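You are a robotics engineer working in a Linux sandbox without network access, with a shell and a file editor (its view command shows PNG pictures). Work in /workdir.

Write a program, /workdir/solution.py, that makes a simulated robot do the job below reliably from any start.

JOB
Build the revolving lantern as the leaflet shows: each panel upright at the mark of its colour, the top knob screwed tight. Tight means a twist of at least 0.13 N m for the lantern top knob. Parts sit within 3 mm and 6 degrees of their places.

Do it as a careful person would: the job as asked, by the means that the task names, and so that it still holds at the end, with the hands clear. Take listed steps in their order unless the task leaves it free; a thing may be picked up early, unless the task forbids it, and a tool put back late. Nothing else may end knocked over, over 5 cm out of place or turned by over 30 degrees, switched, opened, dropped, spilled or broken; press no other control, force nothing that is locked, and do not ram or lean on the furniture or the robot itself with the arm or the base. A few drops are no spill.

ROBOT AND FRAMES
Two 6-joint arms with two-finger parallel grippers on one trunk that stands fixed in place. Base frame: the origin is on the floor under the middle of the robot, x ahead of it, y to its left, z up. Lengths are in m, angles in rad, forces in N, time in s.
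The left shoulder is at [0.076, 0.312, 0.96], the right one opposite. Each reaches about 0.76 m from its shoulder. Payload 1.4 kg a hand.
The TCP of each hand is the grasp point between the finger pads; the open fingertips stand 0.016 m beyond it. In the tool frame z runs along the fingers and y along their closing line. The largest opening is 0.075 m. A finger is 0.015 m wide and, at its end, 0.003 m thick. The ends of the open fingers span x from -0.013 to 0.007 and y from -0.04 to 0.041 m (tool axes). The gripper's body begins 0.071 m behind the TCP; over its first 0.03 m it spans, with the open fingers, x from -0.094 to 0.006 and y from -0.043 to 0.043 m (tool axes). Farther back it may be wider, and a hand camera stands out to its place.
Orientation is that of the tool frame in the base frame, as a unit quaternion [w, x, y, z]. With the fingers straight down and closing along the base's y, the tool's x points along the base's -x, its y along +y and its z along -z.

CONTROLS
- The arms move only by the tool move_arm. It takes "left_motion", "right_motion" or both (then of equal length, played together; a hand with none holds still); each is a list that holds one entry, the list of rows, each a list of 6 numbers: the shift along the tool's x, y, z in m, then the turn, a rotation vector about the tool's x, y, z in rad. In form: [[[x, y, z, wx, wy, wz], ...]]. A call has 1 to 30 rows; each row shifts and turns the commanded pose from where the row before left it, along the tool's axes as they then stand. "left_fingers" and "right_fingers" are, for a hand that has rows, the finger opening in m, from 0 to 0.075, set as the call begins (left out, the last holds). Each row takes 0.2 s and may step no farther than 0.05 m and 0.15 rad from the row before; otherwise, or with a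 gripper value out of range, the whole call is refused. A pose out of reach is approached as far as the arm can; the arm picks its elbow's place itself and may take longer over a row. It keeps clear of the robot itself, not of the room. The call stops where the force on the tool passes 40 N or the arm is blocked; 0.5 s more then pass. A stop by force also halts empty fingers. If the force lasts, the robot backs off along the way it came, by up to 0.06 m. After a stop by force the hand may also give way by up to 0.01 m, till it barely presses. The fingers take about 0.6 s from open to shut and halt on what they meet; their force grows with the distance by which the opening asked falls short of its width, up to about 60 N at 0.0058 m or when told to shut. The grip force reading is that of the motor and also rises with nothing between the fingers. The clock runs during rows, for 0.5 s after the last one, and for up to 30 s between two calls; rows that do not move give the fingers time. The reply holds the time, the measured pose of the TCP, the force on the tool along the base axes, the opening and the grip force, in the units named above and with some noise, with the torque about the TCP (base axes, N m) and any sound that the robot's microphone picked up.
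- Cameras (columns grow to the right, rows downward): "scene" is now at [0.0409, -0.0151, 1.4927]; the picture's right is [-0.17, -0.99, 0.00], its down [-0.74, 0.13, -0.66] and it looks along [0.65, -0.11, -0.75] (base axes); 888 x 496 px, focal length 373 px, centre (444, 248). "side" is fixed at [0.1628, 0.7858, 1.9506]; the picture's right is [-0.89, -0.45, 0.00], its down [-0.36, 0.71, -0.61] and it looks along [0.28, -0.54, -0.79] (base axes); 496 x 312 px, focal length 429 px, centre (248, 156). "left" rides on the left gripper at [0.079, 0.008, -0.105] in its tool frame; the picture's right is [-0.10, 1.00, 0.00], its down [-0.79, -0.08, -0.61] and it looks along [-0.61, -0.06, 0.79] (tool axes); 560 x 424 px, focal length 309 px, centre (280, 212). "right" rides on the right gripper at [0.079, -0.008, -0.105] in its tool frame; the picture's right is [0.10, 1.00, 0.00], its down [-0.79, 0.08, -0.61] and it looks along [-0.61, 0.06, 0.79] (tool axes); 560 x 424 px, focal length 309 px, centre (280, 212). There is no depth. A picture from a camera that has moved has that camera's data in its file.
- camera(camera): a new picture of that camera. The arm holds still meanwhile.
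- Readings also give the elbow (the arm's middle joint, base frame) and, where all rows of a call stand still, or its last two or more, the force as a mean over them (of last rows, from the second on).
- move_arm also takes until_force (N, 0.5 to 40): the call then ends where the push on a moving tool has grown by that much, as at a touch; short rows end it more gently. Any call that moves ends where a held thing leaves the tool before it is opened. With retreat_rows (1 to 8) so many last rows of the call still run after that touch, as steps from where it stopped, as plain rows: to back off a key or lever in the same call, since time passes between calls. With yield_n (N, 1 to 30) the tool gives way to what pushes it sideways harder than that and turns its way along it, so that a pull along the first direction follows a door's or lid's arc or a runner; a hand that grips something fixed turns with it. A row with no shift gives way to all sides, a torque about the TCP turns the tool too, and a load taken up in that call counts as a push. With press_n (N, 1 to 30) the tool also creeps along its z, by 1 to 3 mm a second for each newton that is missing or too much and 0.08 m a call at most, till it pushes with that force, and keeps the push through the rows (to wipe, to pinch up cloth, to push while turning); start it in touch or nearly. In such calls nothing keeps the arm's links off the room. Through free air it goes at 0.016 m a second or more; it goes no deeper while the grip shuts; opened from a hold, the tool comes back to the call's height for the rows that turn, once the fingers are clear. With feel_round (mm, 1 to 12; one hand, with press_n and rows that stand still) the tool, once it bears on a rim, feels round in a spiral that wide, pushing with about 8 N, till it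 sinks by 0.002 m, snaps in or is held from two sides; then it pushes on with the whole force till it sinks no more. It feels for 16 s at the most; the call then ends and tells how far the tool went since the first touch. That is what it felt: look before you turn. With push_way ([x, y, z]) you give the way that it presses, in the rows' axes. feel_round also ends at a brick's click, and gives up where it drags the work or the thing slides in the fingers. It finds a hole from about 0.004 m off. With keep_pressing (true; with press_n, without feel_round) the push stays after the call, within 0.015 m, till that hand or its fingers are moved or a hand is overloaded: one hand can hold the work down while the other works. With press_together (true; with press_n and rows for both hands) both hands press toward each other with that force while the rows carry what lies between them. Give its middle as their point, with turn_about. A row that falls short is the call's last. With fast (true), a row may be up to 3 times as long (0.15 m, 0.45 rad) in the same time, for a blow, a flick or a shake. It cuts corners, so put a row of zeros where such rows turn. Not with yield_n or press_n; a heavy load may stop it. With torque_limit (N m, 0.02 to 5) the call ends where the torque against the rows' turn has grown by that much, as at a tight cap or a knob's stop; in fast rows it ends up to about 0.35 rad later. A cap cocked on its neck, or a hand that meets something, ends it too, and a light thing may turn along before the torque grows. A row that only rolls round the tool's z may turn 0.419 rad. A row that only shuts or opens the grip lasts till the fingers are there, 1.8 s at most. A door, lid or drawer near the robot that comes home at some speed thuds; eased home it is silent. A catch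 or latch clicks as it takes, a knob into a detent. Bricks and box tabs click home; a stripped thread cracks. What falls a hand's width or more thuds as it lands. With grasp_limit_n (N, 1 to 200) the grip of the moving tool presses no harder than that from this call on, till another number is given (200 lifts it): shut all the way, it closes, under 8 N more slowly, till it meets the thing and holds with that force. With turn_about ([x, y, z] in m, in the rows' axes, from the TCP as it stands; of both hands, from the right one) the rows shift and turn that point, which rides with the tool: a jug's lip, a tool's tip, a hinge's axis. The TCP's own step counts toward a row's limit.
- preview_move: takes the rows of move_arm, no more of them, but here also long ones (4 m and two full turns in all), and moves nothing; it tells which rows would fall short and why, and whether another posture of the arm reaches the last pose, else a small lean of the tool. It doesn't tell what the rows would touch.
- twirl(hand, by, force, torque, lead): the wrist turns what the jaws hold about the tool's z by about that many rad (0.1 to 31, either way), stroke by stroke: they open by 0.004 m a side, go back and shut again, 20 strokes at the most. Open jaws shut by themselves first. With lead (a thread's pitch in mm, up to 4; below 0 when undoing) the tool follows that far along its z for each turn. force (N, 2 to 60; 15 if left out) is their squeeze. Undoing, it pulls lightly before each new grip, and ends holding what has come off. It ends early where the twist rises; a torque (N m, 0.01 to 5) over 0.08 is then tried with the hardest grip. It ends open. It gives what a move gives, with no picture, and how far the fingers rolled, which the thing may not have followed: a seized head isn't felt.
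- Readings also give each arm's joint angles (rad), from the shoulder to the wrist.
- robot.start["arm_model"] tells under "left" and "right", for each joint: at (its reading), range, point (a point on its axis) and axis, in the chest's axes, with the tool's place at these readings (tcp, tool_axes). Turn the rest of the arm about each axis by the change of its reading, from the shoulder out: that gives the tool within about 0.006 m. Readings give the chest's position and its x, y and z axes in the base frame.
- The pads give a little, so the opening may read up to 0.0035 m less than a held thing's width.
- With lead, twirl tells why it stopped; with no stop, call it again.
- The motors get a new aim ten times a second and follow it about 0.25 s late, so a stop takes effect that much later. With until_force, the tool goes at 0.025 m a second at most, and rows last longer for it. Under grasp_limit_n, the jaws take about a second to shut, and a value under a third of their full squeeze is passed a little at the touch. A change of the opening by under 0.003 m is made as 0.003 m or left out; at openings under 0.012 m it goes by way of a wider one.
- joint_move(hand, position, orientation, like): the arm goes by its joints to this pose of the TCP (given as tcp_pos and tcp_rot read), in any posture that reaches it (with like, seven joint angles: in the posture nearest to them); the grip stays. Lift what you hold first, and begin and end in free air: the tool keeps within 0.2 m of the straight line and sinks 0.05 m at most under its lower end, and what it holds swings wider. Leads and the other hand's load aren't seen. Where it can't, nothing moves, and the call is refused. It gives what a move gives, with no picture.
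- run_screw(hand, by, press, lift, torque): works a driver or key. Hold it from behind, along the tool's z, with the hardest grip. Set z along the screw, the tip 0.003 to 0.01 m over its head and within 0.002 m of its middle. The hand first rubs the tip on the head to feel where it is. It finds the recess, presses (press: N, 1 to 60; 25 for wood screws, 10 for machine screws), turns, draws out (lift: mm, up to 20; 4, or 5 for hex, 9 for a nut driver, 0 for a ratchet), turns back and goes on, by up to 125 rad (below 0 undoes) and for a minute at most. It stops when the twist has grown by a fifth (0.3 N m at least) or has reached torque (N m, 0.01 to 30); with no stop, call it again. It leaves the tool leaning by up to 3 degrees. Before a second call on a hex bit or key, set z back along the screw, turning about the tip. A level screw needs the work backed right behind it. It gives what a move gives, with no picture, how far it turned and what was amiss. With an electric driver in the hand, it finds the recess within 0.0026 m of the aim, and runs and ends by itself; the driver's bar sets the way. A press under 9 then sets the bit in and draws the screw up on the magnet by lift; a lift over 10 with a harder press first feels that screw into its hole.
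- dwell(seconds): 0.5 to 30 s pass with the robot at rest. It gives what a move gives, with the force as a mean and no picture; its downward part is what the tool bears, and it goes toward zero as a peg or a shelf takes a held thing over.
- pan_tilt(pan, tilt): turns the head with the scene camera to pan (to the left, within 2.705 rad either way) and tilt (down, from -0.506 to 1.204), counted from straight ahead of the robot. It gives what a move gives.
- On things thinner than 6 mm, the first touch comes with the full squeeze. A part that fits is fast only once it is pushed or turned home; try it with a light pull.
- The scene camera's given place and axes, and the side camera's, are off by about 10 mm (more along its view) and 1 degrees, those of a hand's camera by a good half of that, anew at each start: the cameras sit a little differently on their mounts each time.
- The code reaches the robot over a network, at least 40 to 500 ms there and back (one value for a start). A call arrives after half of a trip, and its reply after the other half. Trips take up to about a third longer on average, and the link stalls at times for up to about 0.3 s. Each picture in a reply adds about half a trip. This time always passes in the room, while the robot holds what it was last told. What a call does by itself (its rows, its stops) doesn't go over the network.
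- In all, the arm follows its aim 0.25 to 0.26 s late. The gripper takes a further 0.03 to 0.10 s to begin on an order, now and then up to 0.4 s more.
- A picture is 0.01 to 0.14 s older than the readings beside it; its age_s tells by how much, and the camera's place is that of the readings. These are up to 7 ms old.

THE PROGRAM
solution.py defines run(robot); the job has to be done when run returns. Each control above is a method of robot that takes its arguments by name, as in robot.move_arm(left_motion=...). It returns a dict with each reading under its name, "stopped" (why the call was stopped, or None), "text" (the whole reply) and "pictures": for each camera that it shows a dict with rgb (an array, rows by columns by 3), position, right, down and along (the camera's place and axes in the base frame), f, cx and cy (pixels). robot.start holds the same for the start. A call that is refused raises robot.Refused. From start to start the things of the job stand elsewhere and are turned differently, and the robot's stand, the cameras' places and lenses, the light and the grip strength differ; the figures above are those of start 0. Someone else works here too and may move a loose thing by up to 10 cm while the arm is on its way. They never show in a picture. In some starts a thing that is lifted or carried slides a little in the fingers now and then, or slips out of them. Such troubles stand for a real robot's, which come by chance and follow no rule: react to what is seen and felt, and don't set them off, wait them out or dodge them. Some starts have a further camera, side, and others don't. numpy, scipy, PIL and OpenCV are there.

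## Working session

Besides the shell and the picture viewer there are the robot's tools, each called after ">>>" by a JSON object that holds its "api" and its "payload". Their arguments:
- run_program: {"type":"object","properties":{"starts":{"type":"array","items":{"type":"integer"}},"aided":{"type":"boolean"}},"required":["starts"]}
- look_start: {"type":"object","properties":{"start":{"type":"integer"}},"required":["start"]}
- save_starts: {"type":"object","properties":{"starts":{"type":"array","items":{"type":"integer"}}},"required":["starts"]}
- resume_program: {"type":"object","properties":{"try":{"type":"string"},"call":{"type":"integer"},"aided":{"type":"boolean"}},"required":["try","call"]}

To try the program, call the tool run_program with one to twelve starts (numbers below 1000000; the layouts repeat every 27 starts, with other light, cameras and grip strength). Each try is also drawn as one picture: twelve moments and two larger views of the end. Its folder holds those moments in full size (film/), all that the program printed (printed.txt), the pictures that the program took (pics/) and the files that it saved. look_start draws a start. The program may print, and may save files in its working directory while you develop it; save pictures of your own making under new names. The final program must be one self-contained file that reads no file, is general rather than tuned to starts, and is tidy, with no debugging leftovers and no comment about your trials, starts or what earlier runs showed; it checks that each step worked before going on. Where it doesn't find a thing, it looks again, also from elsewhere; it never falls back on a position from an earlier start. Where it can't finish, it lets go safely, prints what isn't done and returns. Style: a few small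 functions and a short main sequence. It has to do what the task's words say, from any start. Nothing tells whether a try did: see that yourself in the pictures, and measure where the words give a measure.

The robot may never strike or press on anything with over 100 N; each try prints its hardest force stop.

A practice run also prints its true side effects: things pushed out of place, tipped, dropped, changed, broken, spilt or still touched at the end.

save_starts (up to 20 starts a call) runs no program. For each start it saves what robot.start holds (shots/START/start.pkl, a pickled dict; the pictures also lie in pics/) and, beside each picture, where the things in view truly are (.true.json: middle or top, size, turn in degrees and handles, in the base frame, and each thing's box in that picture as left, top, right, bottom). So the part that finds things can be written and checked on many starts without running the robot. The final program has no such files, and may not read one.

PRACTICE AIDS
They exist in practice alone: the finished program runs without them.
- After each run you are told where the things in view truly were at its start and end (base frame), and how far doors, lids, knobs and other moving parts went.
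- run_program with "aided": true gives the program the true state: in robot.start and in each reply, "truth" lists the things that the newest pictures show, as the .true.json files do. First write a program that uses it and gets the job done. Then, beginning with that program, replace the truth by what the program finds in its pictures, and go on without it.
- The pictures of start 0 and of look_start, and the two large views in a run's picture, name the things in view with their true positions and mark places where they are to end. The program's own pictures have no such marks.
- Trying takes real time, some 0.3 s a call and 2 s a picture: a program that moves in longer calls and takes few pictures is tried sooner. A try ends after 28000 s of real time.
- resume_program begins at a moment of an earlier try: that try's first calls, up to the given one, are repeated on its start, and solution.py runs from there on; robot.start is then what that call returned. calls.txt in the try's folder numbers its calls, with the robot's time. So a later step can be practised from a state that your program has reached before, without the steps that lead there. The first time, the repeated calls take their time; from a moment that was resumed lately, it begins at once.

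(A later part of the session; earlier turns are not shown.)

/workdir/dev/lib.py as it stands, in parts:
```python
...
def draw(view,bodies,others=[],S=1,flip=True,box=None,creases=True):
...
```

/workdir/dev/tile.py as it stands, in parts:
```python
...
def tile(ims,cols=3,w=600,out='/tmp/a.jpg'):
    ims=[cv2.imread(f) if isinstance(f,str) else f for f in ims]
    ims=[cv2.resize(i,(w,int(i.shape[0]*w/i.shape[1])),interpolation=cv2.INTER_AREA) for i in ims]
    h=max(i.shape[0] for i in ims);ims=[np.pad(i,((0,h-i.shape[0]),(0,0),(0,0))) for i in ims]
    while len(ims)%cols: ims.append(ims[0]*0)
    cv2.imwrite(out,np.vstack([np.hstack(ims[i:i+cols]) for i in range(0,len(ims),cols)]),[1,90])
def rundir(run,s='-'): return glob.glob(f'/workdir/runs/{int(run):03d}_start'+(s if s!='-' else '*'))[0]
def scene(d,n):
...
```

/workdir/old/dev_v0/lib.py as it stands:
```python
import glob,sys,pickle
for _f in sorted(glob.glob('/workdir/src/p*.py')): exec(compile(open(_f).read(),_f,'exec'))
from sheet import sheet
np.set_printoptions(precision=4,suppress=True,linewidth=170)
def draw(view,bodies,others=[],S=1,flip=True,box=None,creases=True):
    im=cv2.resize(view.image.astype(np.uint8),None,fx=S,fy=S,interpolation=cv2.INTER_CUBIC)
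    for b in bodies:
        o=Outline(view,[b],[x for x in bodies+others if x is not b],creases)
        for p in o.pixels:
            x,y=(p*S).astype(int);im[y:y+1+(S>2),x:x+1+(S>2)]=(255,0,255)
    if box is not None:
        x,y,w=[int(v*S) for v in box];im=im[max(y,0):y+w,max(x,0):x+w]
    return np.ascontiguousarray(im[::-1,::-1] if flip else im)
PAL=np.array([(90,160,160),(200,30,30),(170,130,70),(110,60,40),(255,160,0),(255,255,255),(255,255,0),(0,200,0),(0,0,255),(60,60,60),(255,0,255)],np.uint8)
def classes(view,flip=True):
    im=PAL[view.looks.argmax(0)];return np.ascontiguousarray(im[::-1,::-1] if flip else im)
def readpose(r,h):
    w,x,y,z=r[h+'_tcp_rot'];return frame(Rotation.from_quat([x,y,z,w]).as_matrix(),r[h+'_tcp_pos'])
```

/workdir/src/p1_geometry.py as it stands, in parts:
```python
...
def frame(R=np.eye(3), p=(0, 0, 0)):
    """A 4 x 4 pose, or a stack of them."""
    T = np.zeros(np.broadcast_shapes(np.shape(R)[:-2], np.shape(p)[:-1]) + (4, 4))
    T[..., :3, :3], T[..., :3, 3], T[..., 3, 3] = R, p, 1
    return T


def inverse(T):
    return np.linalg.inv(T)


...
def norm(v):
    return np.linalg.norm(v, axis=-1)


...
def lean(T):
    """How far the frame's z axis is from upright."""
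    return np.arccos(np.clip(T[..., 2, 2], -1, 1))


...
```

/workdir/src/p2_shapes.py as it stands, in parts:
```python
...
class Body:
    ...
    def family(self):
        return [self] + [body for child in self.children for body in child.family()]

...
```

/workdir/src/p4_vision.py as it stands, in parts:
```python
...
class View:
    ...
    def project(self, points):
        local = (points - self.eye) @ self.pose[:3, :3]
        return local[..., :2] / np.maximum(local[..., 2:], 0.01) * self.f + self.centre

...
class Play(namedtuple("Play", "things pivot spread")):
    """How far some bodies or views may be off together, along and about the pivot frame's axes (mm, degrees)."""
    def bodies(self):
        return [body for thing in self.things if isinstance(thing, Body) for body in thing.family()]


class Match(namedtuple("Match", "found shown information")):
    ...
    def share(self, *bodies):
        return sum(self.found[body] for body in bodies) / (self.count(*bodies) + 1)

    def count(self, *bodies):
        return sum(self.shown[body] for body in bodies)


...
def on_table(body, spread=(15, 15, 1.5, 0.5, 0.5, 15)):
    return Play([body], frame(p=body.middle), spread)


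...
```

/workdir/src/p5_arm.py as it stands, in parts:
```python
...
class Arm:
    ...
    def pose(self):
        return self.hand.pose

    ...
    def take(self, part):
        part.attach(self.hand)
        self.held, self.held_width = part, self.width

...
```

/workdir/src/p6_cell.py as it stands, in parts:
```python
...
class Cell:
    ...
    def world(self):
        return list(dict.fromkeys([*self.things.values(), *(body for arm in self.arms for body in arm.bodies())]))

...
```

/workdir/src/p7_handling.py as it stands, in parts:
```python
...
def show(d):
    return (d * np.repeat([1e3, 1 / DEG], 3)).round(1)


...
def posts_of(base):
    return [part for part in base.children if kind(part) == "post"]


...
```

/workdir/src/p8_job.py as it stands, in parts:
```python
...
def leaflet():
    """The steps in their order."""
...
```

View /tmp/a.jpg

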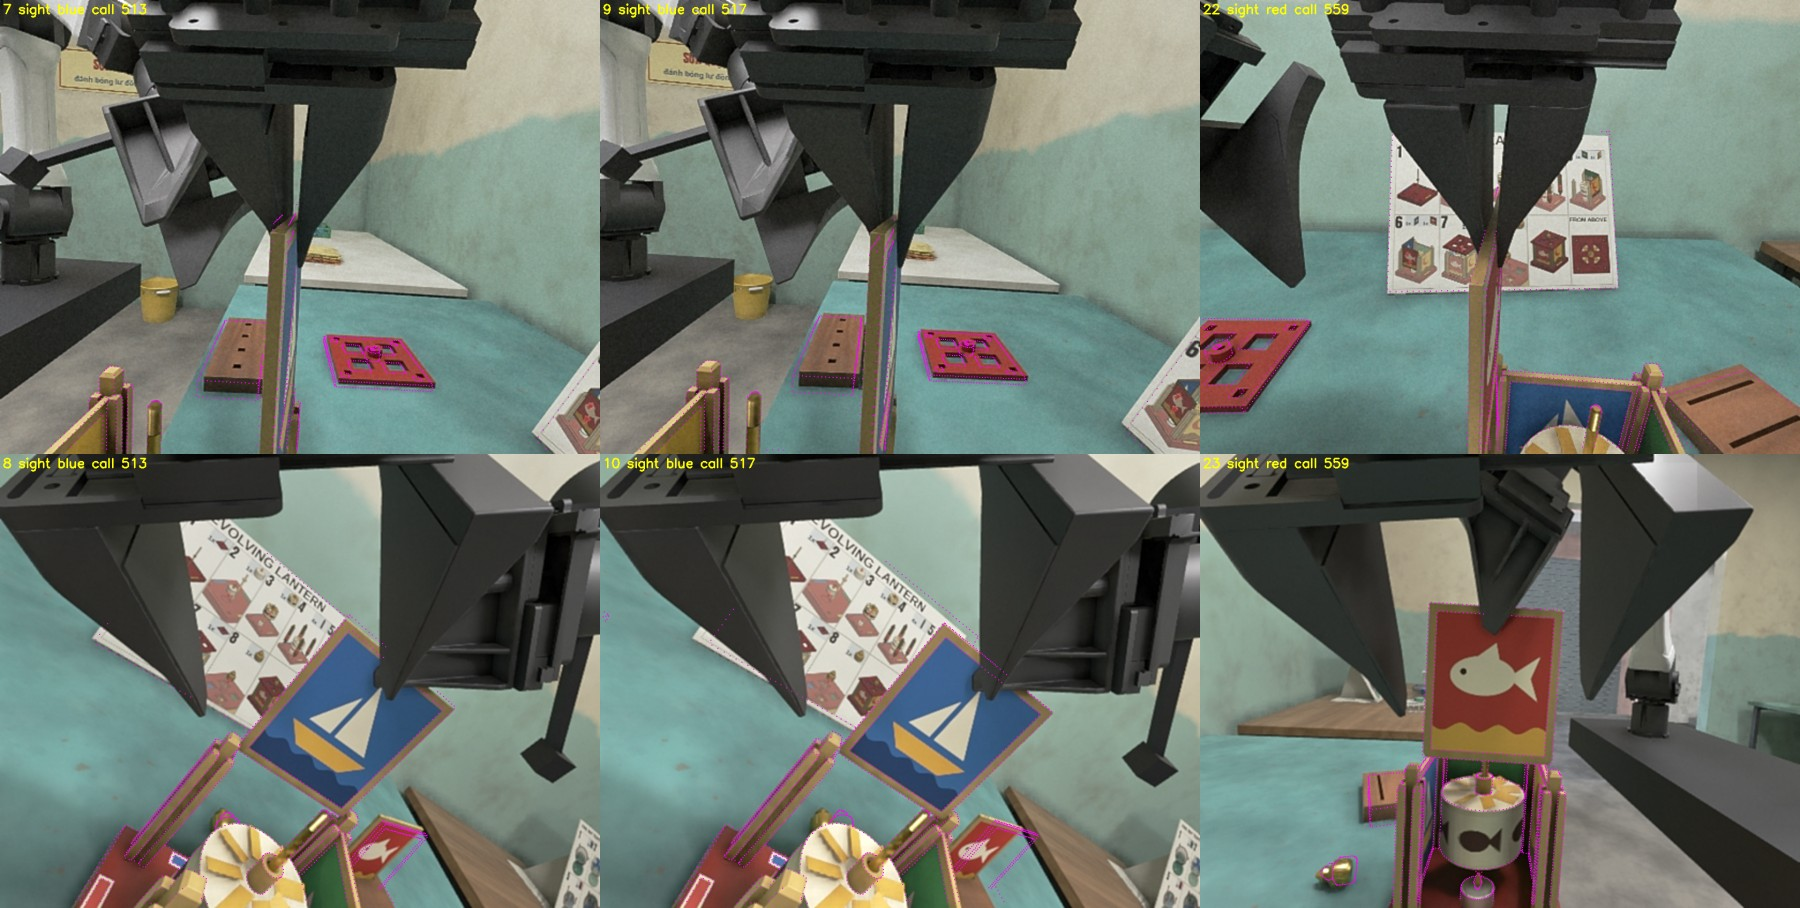

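```bash
cd /workdir; cat > /tmp/t6.py <<'E'
import sys;sys.path.insert(0,'/workdir/dev')
from tile import *
ims=[]
for n in (3,5,7,9,11,13,20,22):
    k,v,c=scene(rundir(25),n);k2,v2,_=scene(rundir(25),n+1)
    base=c.things['base'];part=c.things[k['label'].split()[2]];arm=c.arms[1];arm.take(part)
    seat=min((base.pose@s for s in [st for st in leaflet() if st.name==part.name][0].seats),key=lambda T:norm(gap(T,part.pose)[3:]));seat=inverse(base.pose)@seat
    a=show(gap(np.eye(4),inverse(part.local)))[:3],show(gap(base.pose@seat,part.pose))
    for r in range(2):
        plays=[Play([base,v2],frame(p=base.middle),(6,6,3,.5,.5,1)),on_table(base,(2,2,.5,.2,.2,1.5)),Play([part],arm.pose,(3,1,3,2,3,2))]
        m=fit([v,v2],plays,c.world(),(14,7,3.5,2,2),fixed=arm.fingers)
    print(n,*a,'->',show(gap(np.eye(4),inverse(part.local)))[:3],show(gap(base.pose@seat,part.pose)),round(m.share(*arm.fingers),2),round(m.share(base),2),round(m.share(part),2))
    if n in(7,22): ims.append(draw(v2,arm.fingers+[part],[b for b in c.world() if b not in arm.fingers+[part]],S=4,box=(*(v2.project(arm.pose[:3,3])-75).clip(0),150))[...,::-1].copy())
tile(ims,2,600)
E
python3 /tmp/t6.py
cat > /tmp/t10.py <<'E'
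import sys;sys.path.insert(0,'/workdir/dev')
from tile import *
for run in (23,24,25):
  d=rundir(run);L=[l.split() for l in open(d+'/views.txt')]
  S=[int(l[0]) for l in L if l[1]=='sight' and l[2] in list(MARKS)+['roof']][::2]
  for n in S:
    k,v,c=scene(d,n);k2,v2,_=scene(d,n+1);base=c.things['base']
    for post in posts_of(base):
        p=post.local[:3,3];res=[]
        for i,R in enumerate(LEANS):
            post.local=frame(R,p);sp=1.5 if i else .4
            m=fit([v,v2],[Play([post],post.pose,(.01,.01,.01,sp,sp,1))],c.world(),(8,4,2))
            res.append((round(float(m.share(post)),2),int(m.found[post]),round(float(lean(post.local)/DEG),1)))
            if i==0 and (m.share(post)>.85 or m.count(post)<40): break
        post.local=frame(p=p)
        alt=[r for r in res[1:] if r[2]>2.2]
        if alt and (max(alt)[0]>res[0][0]-.03 or max(r[1] for r in alt)>res[0][1]): print(run,n,post.name,res[0],max(alt),max(alt,key=lambda r:r[1]))
E
python3 /tmp/t10.py
```

```text
3 [  2.    1.2 111.5] [  5.  -16.7 162.8  -6.1  -0.7   1.4] -> [  0.7   1.  111.1] [  4.9 -16.9 162.9  -6.2  -0.7   1.5] 0.66 0.75 0.83
5 [  9.5   2.2 116.1] [ -1.   -0.3 141.8   0.4  -0.6  -0.8] -> [  8.6   2.  116.7] [ -1.   -0.3 141.8   0.4  -0.6  -0.8] 0.59 0.76 0.82
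7 [  2.5   1.2 109.7] [ -1.7  -1.1 128.2  -0.4   0.4   1.4] -> [  1.3   1.  109.9] [ -1.6  -1.3 128.2  -0.6   0.5   1.3] 0.58 0.79 0.79
9 [ 11.6   2.4 118.9] [  2.5   4.3 122.7   0.8  -0.8  -0.7] -> [ 12.8   2.4 120. ] [  2.5   4.6 122.6   0.8  -0.8  -0.9] 0.55 0.81 0.8
11 [ 12.6   2.4 120.4] [  1.3  -0.8 124.9  -0.   -0.5  -0.8] -> [ 13.    2.4 119.9] [  1.3  -0.9 125.   -0.1  -0.5  -0.8] 0.58 0.76 0.81
13 [  2.8   1.7 112.4] [-1.7 -1.6 95.2  1.  -0.1  1.7] -> [  2.6   1.7 112.5] [-1.6 -1.5 95.1  1.  -0.1  1.7] 0.59 0.79 0.69
20 [  0.9   0.6 114. ] [  2.3 -10.5 153.4  -5.2   0.4   0.6] -> [  2.3   1.3 114.4] [  2.3 -11.5 153.   -5.1   0.3   1.3] 0.68 0.69 0.81
22 [  2.5   0.  113.2] [  2.2  -2.7 140.9  -0.2   0.1  -0.9] -> [  2.6   0.1 113.3] [  2.1  -2.8 140.7  -0.1  -0.   -0.9] 0.73 0.65 0.86
23 10 post 4 (0.7, 36, 0.1) (0.72, 35, 3.5) (0.64, 37, 3.8)
23 16 post 2 (0.82, 163, 0.4) (0.96, 249, 4.8) (0.96, 249, 4.8)
23 16 post 3 (0.79, 157, 2.7) (0.82, 164, 2.8) (0.82, 164, 2.8)
24 138 post 3 (0.65, 111, 0.2) (0.61, 119, 3.9) (0.61, 119, 3.9)
25 9 post 3 (0.65, 132, 0.2) (0.65, 123, 2.8) (0.65, 123, 2.8)
25 15 post 3 (0.75, 132, 0.1) (0.72, 135, 2.3) (0.72, 135, 2.3)
25 20 post 4 (0.78, 100, 0.1) (0.76, 95, 2.6) (0.76, 95, 2.6)
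25 22 post 3 (0.81, 110, 0.1) (0.78, 150, 3.6) (0.78, 150, 3.5)
25 22 post 4 (0.78, 101, 0.1) (0.77, 99, 2.3) (0.77, 99, 2.3)
```

View /tmp/a.jpg

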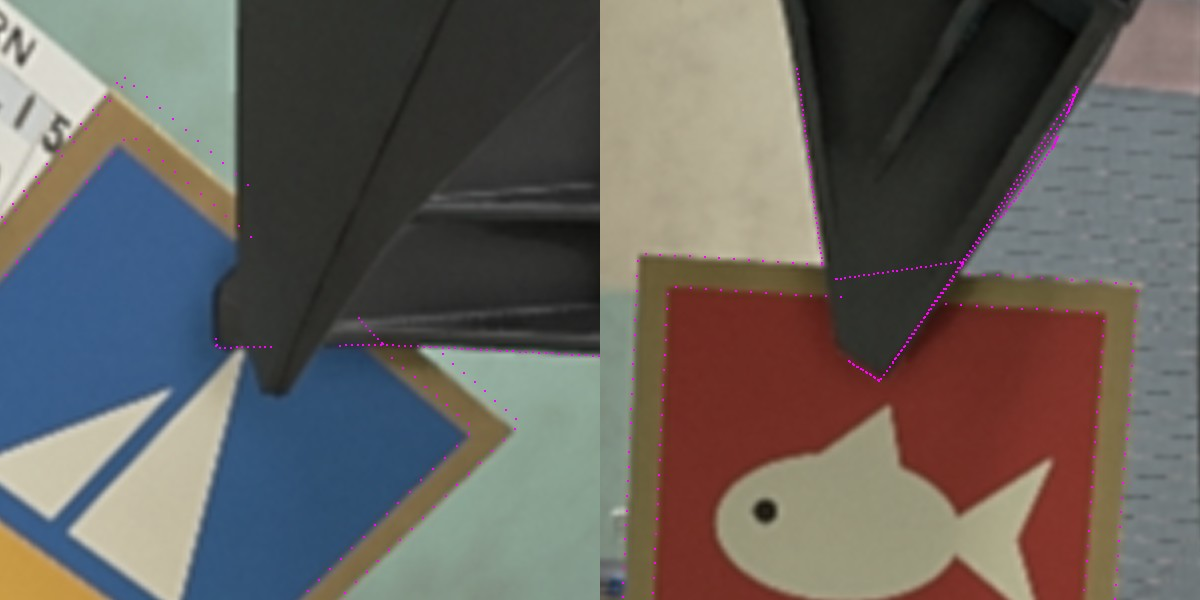

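```bash
cd /workdir; cat > /tmp/t6.py <<'E'
import sys;sys.path.insert(0,'/workdir/dev')
from tile import *
ims=[]
for n in (7,9,11):
    k,v,c=scene(rundir(25),n);k2,v2,_=scene(rundir(25),n+1)
    base=c.things['base'];part=c.things[k['label'].split()[2]];arm=c.arms[1];arm.take(part)
    seat=min((base.pose@s for s in [st for st in leaflet() if st.name==part.name][0].seats),key=lambda T:norm(gap(T,part.pose)[3:]));seat=inverse(base.pose)@seat
    print(n,show(gap(base.pose@seat,part.pose)),'lean base',lean(base.pose)/DEG,base.pose[:3,3], 'watcher',show(gap(c.arms[0].pose@c.arms[0].mount,v2.pose)))
    P,B=part.pose,base.pose
    for vv in (v2,v):
        part.pose,base.pose=P,B
        for r in range(2): m=fit([vv],[Play([part],frame(p=part.middle),(5,5,5,3,3,3))],c.world(),(8,5,3.5,2,2))
        for r in range(2): m2=fit([vv],[Play([base],frame(p=base.middle),(5,5,5,3,3,3))],c.world(),(8,5,3.5,2,2))
        print('  ',show(gap(P,part.pose)),round(m.share(part),2),show(gap(B,base.pose)),round(m2.share(*base.family()),2),'miss',show(gap(base.pose@seat,part.pose)))
        if n==7: ims.append(draw(vv,list(c.things.values()),[b for a in c.arms for b in a.bodies()],S=3,box=(130,0,300))[...,::-1].copy())
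    for t in k['truth']:
        if t['name'] in('boat panel','lantern base'): print('  ',t)
tile(ims,2,900)
E
python3 /tmp/t6.py
```

```text
7 [ -1.7  -1.1 128.2  -0.4   0.4   1.4] lean base 0.7025565822228341 [ 0.3787 -0.0547  0.7371] watcher [ 3.1  0.9 -1.8  0.4  0.4  0.7]
   [ 2.2  4.6 -2.5  1.2 -0.8 -1.9] 0.93 [ 0. -0.  0.  0.  0.  0.] 0.81 miss [  0.5   3.5 125.6   0.8  -0.4  -0.5]
   [-4.   0.2  5.  -0.1  6.9  0.4] 0.74 [ 0.2  1.   0.1  0.3 -0.1 -0.1] 0.81 miss [ -6.   -1.  133.1  -0.5   7.5   1.9]
   {'name': 'lantern base', 'centre': [0.375, -0.046, 0.83], 'size': [0.152, 0.152, 0.18], 'yaw': 175.0, 'tilt': 0, 'foot_top_z': [0.74, 0.92]}
   {'name': 'boat panel', 'centre': [0.432, -0.05, 0.949], 'size': [0.101, 0.004, 0.119], 'yaw': 84.0, 'tilt': 1, 'foot_top_z': [0.889, 1.009]}
9 [  2.5   4.3 122.7   0.8  -0.8  -0.7] lean base 0.7836356438464956 [ 0.3743 -0.0434  0.7315] watcher [11.2  0.2 -6.9  0.3  1.4  0.6]
   [ 0.3  1.  -0.3  0.2 -0.1 -0.9] 0.88 [ 0.3 -0.1  0.3  0.  -0.   0. ] 0.78 miss [  2.9   5.6 122.1   1.   -0.8  -1.7]
   [10.8  0.2  7.9 -0.6  1.1  0.3] 0.76 [ 1.3 -0.9 -0.9 -0.  -0.3 -0.2] 0.83 miss [ 13.8   4.8 131.9   0.5   0.3  -0.2]
   {'name': 'lantern base', 'centre': [0.375, -0.046, 0.83], 'size': [0.152, 0.152, 0.18], 'yaw': 175.0, 'tilt': 0, 'foot_top_z': [0.74, 0.92]}
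   {'name': 'boat panel', 'centre': [0.433, -0.052, 0.946], 'size': [0.101, 0.004, 0.119], 'yaw': 83.0, 'tilt': 2, 'foot_top_z': [0.886, 1.007]}
11 [  1.3  -0.8 124.9  -0.   -0.5  -0.8] lean base 1.3351044091662345 [ 0.3745 -0.0398  0.7305] watcher [10.9 -0.2 -8.2  0.1  1.8  1.1]
   [ 0.1  0.3 -0.1  0.2 -0.1 -0.3] 0.86 [ 0.   0.1  0.   0.  -0.   0. ] 0.8 miss [  1.5  -0.5 124.9   0.2  -0.5  -1.1]
   [ 1.6  0.4 21.2 -0.7 10.7  0.6] 0.7 [-0.1  0.3  0.1  0.   0.1 -0.2] 0.86 miss [  2.3  -0.3 145.9  -0.8  10.2   0.1]
   {'name': 'lantern base', 'centre': [0.375, -0.046, 0.83], 'size': [0.152, 0.152, 0.18], 'yaw': 175.0, 'tilt': 0, 'foot_top_z': [0.74, 0.92]}
   {'name': 'boat panel', 'centre': [0.428, -0.05, 0.949], 'size': [0.101, 0.004, 0.119], 'yaw': 84.0, 'tilt': 1, 'foot_top_z': [0.889, 1.009]}
```

View /tmp/a.jpg

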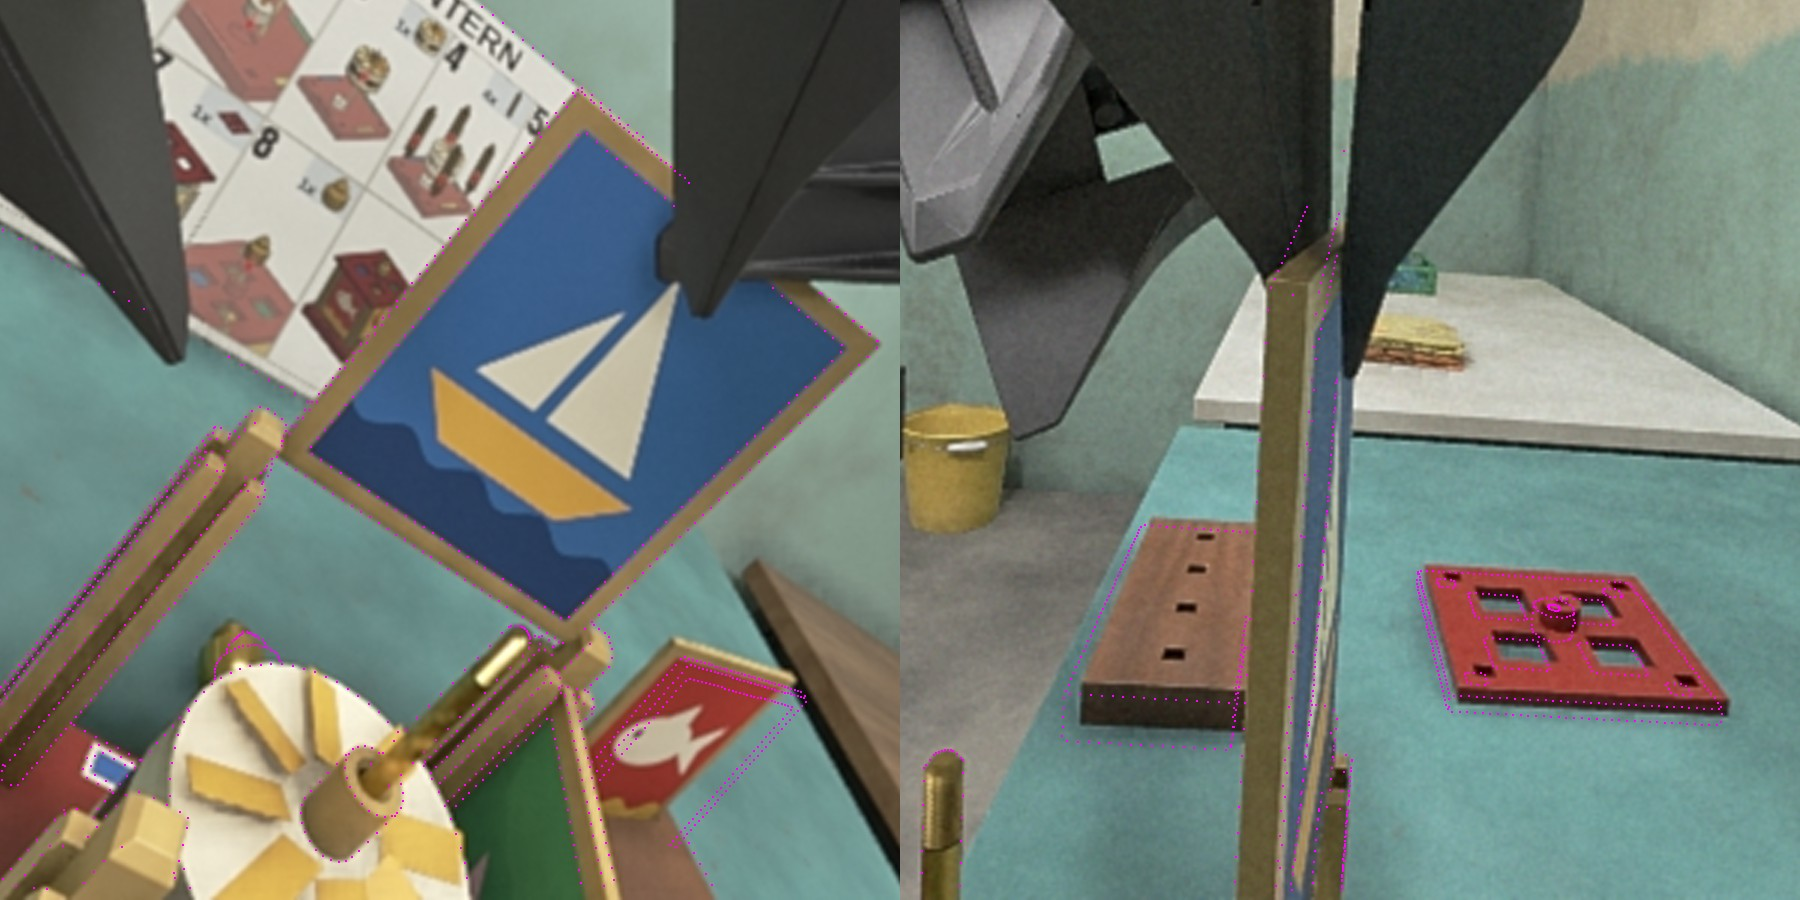

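```bash
cd /workdir; wc -l src/*.py dev/*.py; cat src/p1_geometry.py src/p2_shapes.py src/p3_parts.py
```

```text
   101 src/p1_geometry.py
   139 src/p2_shapes.py
    70 src/p3_parts.py
   281 src/p4_vision.py
   218 src/p5_arm.py
   316 src/p6_cell.py
   305 src/p7_handling.py
   147 src/p8_job.py
    87 dev/ba.py
    43 dev/bafinger.py
    17 dev/go.py
    35 dev/harness.py
    39 dev/kin.py
    18 dev/kin0.py
    18 dev/kinerr.py
    27 dev/lib.py
    14 dev/mock.py
    33 dev/rb.py
    13 dev/sheet.py
    12 dev/spy.py
    19 dev/t_survey.py
    29 dev/tile.py
    30 dev/tints.py
    18 dev/truthworld.py
    10 dev/zoom.py
  2039 total
import itertools
from collections import namedtuple

import cv2
import numpy as np
from scipy.optimize import least_squares
from scipy.sparse.csgraph import dijkstra
from scipy.spatial import ConvexHull, cKDTree
from scipy.spatial.transform import Rotation

MM = 0.001
DEG = np.pi / 180
UP = np.array([0.0, 0.0, 1.0])
TABLE = 0.74
SIDE = {"left": 1, "right": -1}


class Trouble(Exception):
    """A step did not work out."""


# ---------------------------------------------------------------- frames

def turn(vector):
    return Rotation.from_rotvec(np.reshape(vector, (-1, 3))).as_matrix().reshape(np.shape(vector) + (3,))


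def rx(a):
    return turn(np.multiply.outer(a, [1, 0, 0]))


def ry(a):
    return turn(np.multiply.outer(a, [0, 1, 0]))


def rz(a):
    return turn(np.multiply.outer(a, UP))


def frame(R=np.eye(3), p=(0, 0, 0)):
    """A 4 x 4 pose, or a stack of them."""
    T = np.zeros(np.broadcast_shapes(np.shape(R)[:-2], np.shape(p)[:-1]) + (4, 4))
    T[..., :3, :3], T[..., :3, 3], T[..., 3, 3] = R, p, 1
    return T


def inverse(T):
    return np.linalg.inv(T)


def apply(T, points):
    points = np.asarray(points)
    return points @ T[..., :3, :3].swapaxes(-1, -2) + (T[..., None, :3, 3] if points.ndim > 1 else T[..., :3, 3])


def shifted(T, by):
    return frame(T[..., :3, :3], T[..., :3, 3] + by)


def nudge(d):
    """The frame that a shift and a rotation vector lead to."""
    return frame(turn(d[..., 3:]), d[..., :3])


def gap(A, B):
    """The shift and the rotation vector from frame A to frame B, in A's axes."""
    D = inverse(A) @ B
    shift = D[..., :3, 3]
    return np.concatenate([shift, Rotation.from_matrix(D[..., :3, :3].reshape(-1, 3, 3)).as_rotvec().reshape(shift.shape)], -1)


def norm(v):
    return np.linalg.norm(v, axis=-1)


def unit(v):
    return v / (norm(v)[..., None] + 1e-12)


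def heading(v):
    return np.arctan2(v[..., 1], v[..., 0])


def wrap(a, period=2 * np.pi):
    return (a + period / 2) % period - period / 2


def lean(T):
    """How far the frame's z axis is from upright."""
    return np.arccos(np.clip(T[..., 2, 2], -1, 1))


def upright(T):
    """The frame turned the shortest way so that its z axis points up."""
    return frame(turn(unit(np.cross(T[:3, 2], UP)) * lean(T)) @ T[:3, :3], T[:3, 3])


def degrees(*span):
    return np.arange(*span) * DEG


# ---------------------------------------------------------------- shapes

MATERIALS = ["table", "red", "wood", "block", "brass", "white", "yellow", "green", "blue", "grey", "other"]
M = {name: i for i, name in enumerate(MATERIALS)}


def box(material, *levels, at=(0, 0)):
    """A convex stack of rectangles: levels are (z, half width, half depth) in mm."""
    return material, np.array([(at[0] + i * a, at[1] + j * b, z)
                               for z, a, b in levels for i in (-1, 1) for j in (-1, 1)]) * MM


def lathe(material, *levels, at=(0, 0), sides=24):
    """A convex stack of circles: levels are (z, radius) in mm."""
    angles = np.arange(sides) * 2 * np.pi / sides
    return material, np.array([(at[0] + 1.005 * r * np.cos(a), at[1] + 1.005 * r * np.sin(a), z)
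                               for z, r in levels for a in angles]) * MM


def patch(material, z, a, b, at=(0, 0)):
    """A flat mark or the mouth of a hole."""
    return box(material, (z, a, b), (z + 0.04, a, b), at=at)


def disc(z, r, at=(0, 0)):
    """The mouth of a round hole."""
    return lathe("other", (z, r), (z + 0.04, r), at=at)


def quarter(solid, k):
    return solid[0], solid[1] @ rz(k * np.pi / 2).T


def edge_points(hull, spacing):
    """Along each edge: points, with the edge's way, the normals of its two faces, their spacing and sharpness."""
    thick = (hull.max_bound - hull.min_bound).min() > 0.5 * MM
    for i, neighbours in enumerate(hull.neighbors):
        for corner, j in enumerate(neighbours):
            m, n = hull.equations[i, :3], hull.equations[j, :3]
            a, b = hull.points[np.delete(hull.simplices[i], corner)]
            length = norm(b - a)
            if i < j and m @ n < 0.9999 and length > 0.3 * MM:
                count = max(1, round(length / spacing))
                for t in (np.arange(count) + 0.5) / count:
                    yield np.r_[a + t * (b - a), (b - a) / length, m, n, length / count, thick and m @ n < 0.5]


def skin_points(hulls, spacing):
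    """Points all over the hulls' faces, their corners first."""
    points = [hull.points[hull.vertices] for hull in hulls]
    for a, b, c in np.vstack([hull.points[hull.simplices] for hull in hulls]):
        steps = np.linspace(0, 1, int(2 * max(norm(b - a), norm(c - a), norm(c - b)) / spacing) + 2)
        points.append(np.array([a + u * (b - a) + v * (c - a) for u in steps for v in steps if u + v < 1.001]))
    points = np.vstack(points)
    return points[np.unique(np.round(points / spacing), axis=0, return_index=True)[1]]


class Shape:
    """Convex solids, with points on their edges for fitting and on their faces for keeping clear."""

    def __init__(self, solids, spacing=2.5 * MM, skin=5 * MM):
        hulls = [ConvexHull(points) for _, points in solids]
        faces = [np.unique(h.equations.round(7), axis=0) for h in hulls]
        most = max(map(len, faces))
        self.solids = solids
        self.planes = np.array([np.vstack([f] + [f[:1]] * (most - len(f))) for f in faces])
        self.material = np.array([M[name] for name, _ in solids])
        self.centres = np.array([(h.min_bound + h.max_bound) / 2 for h in hulls])
        self.radii = np.array([norm(h.points - c).max() for h, c in zip(hulls, self.centres)])
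        self.corners = np.vstack([points for _, points in solids])
        self.middle = (self.corners.min(0) + self.corners.max(0)) / 2
        self.skin = skin_points(hulls, skin)
        rows = np.array([row for hull in hulls for row in edge_points(hull, spacing)])
        self.points, self.tangents, self.sides = rows[:, :3], rows[:, 3:6], rows[:, 6:12].reshape(-1, 2, 3)
        self.length, self.sharp = rows[:, 12], rows[:, 13] > 0

    def cast(self, origin, rays):
        """How far each unit ray goes till it meets the shape, and the material there."""
        to = self.centres - origin
        along = rays @ to.T
        i, k = np.nonzero((to ** 2).sum(1) - along ** 2 < self.radii ** 2)
        depth = np.full(along.shape, np.inf)
        rate = np.einsum("npk,nk->np", self.planes[k, :, :3], rays[i]) + 1e-12
        t = -(self.planes @ np.r_[origin, 1])[k] / rate
        enter, leave = np.where(rate < 0, t, -np.inf).max(1), np.where(rate > 0, t, np.inf).min(1)
        depth[i, k] = np.where((enter < leave) & (enter > 0), enter, np.inf)
        return depth.min(1), self.material[depth.argmin(1)]


class Body:
    """A shape at a place. It moves with its parent, if it has one."""

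    def __init__(self, name, shape, local=np.eye(4), parent=None):
        self.name, self.shape, self.local, self.parent, self.children = name, shape, local, None, []
        self.attach(parent)
        self.local = local

    @property
    def pose(self):
        return self.parent.pose @ self.local if self.parent else self.local

    @pose.setter
    def pose(self, T):
        self.local = inverse(self.parent.pose) @ T if self.parent else T

    @property
    def middle(self):
        return apply(self.pose, self.shape.middle)

    def attach(self, parent):
        T = self.pose
        if self.parent:
            self.parent.children.remove(self)
        if parent:
            parent.children.append(self)
        self.parent, self.pose = parent, T

    def family(self):
        return [self] + [body for child in self.children for body in child.family()]

    def cast(self, origin, rays):
        T = self.pose
        return self.shape.cast((origin - T[:3, 3]) @ T[:3, :3], rays @ T[:3, :3])


def cast(bodies, origin, rays):
    """Per ray: the distance to the nearest body, its material and its number (-1 for none)."""
    depth, material, owner = np.full(len(rays), np.inf), np.full(len(rays), M["other"]), np.full(len(rays), -1)
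    for number, body in enumerate(bodies):
        d, m = body.cast(origin, rays)
        nearer = d < depth
        depth[nearer], material[nearer], owner[nearer] = d[nearer], m[nearer], number
    return depth, material, owner


def skin(bodies):
    return np.vstack([apply(body.pose, body.shape.skin) for body in bodies] + [np.zeros((0, 3))])


# ---------------------------------------------------------------- the kit and the arm (mm; z = 0 at a part's foot)

MARKS = {"yellow": 0, "green": 1, "blue": 2, "red": 3}


def base_shape():
    solids = [box("red", (0, 76, 76), (22, 76, 76)), disc(22, 16, (0, -26)),
              lathe("brass", (22, 2.9), (178, 2.9), (179.5, 1.8)), lathe("brass", (106.6, 6.9), (109.8, 6.9))]
    for colour, k in MARKS.items():
        flats = (patch("other", 22, 5.3, 5.3, (56, 56)), patch("white", 22, 5.9, 30.1, (68, 0)),
                 patch(colour, 22.1, 3.9, 28.1, (68, 0)))
        solids += [quarter(flat, k) for flat in flats]
    return Shape(solids, 4 * MM, 4 * MM)


def roof_shape():
    holes = (patch("other", 9, 5.6, 5.6, (56, 56)), patch("other", 9, 16, 16, (28, 28)))
    return Shape([box("red", (0, 73, 73), (9, 73, 73)), lathe("red", (9, 11.9), (24, 11.9)), disc(24, 3.6)]
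                 + [quarter(hole, k) for hole in holes for k in range(4)], 4 * MM)


def post_shape():
    rail = "wood", np.vstack([box("wood", (19, 3.1, 3.1), (129, 3.1, 3.1), at=(5.9, 5.9))[1],
                              box("wood", (15, 2.9, 2.9), (133, 2.9, 2.9), at=(6.1, 6.1))[1]])
    core = box("wood", (0, 3.3, 3.3), (2.5, 4.95, 4.95), (145.5, 4.95, 4.95), (148, 3.3, 3.3))
    return Shape([core] + [quarter(rail, k) for k in range(4)], skin=4 * MM)


def panel_shape(colour):
    faces = [box(colour, (6.3, 44.2, 0.02), (112.7, 44.2, 0.02), at=(0, side * 2.07)) for side in (-1, 1)]
    return Shape([box("wood", (0, 50.5, 2.05), (119, 50.5, 2.05))] + faces, 3 * MM)


def finger_shape(side):
    a, b, c = (6.08, 2.36, 16), (5.35, -0.1, 16), (-4.87, -0.1, 16.2)
    d, e, f = (7.0, 6.77, -12.32), (-14.6, -0.2, 5.4), (7.0, 0.3, -12.32)
    root = [(7.95, 20.69, -48), (-60.48, 2.38, -48), (7.95, 3, -48)]
    return Shape([("grey", np.array(points) * [1, side, 1] * MM) for points in ([a, b, c, d, e, f], [d, e, f] + root)],
                 1 * MM, 4 * MM)


def palm_shape(side):
    return Shape([box("grey", (-101, 50, 44), (-70, 50, 44), at=(-44, 0)),
                  box("grey", (-70, 48, 30), (-56, 48, 30), at=(-42, 0)),
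                  lathe("grey", (-200, 36), (-101, 32), at=(-44, 0), sides=8),
                  box("grey", (-121, 42, 5), (-109, 42, 5), at=(28, 6 * side)),
                  box("grey", (-128, 14, 14), (-104, 14, 14), at=(84, 8 * side))], 20 * MM, 8 * MM)


def link_shape(material, length, half_width):
    return Shape([box(material, (-40, half_width, half_width), (length + 40, half_width, half_width))], 0.1, 18 * MM)


SHAPES = {
    "base": base_shape(), "roof": roof_shape(), "post": post_shape(),
    "light": Shape([lathe("white", (0, 15), (17, 15)), lathe("brass", (17, 2), (22, 3.6), (31, 0.6))], 2 * MM, 4 * MM),
    "drum": Shape([lathe("white", (0, 40), (52, 40)), lathe("wood", (52, 7.9), (68, 7.9))], 3 * MM),
    "knob": Shape([lathe("brass", (0, 11), (2, 12.6), (15.7, 12.6), (20.5, 6.6)),
                   lathe("brass", (20.5, 6.6), (24.7, 7.7), (33, 0.8))], 1.5 * MM, 3 * MM),
    "stand": Shape([box("block", (0, 100, 40), (24, 100, 40))], 5 * MM, 6 * MM),
    "rack": Shape([box("block", (0, 65, 100), (26, 65, 100))], 5 * MM, 6 * MM),
    "leaflet": Shape([("white", np.vstack([box("white", (0, 1.5, 210))[1], box("white", (260, 1.5, 210), at=(158, 0))[1]]))],
                     10 * MM, 10 * MM),
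    **{colour: panel_shape(colour) for colour in [*MARKS, "other"]},
}
FINGERS = {side: finger_shape(side) for side in (1, -1)}
KNUCKLE = Shape([box("grey", (-70, 48, 12), (-48, 48, 12), at=(-41, 0))], 20 * MM, 8 * MM)
LINKS = [link_shape("white", 264, 40), link_shape("white", 252, 36), link_shape("grey", 70, 48)]
```

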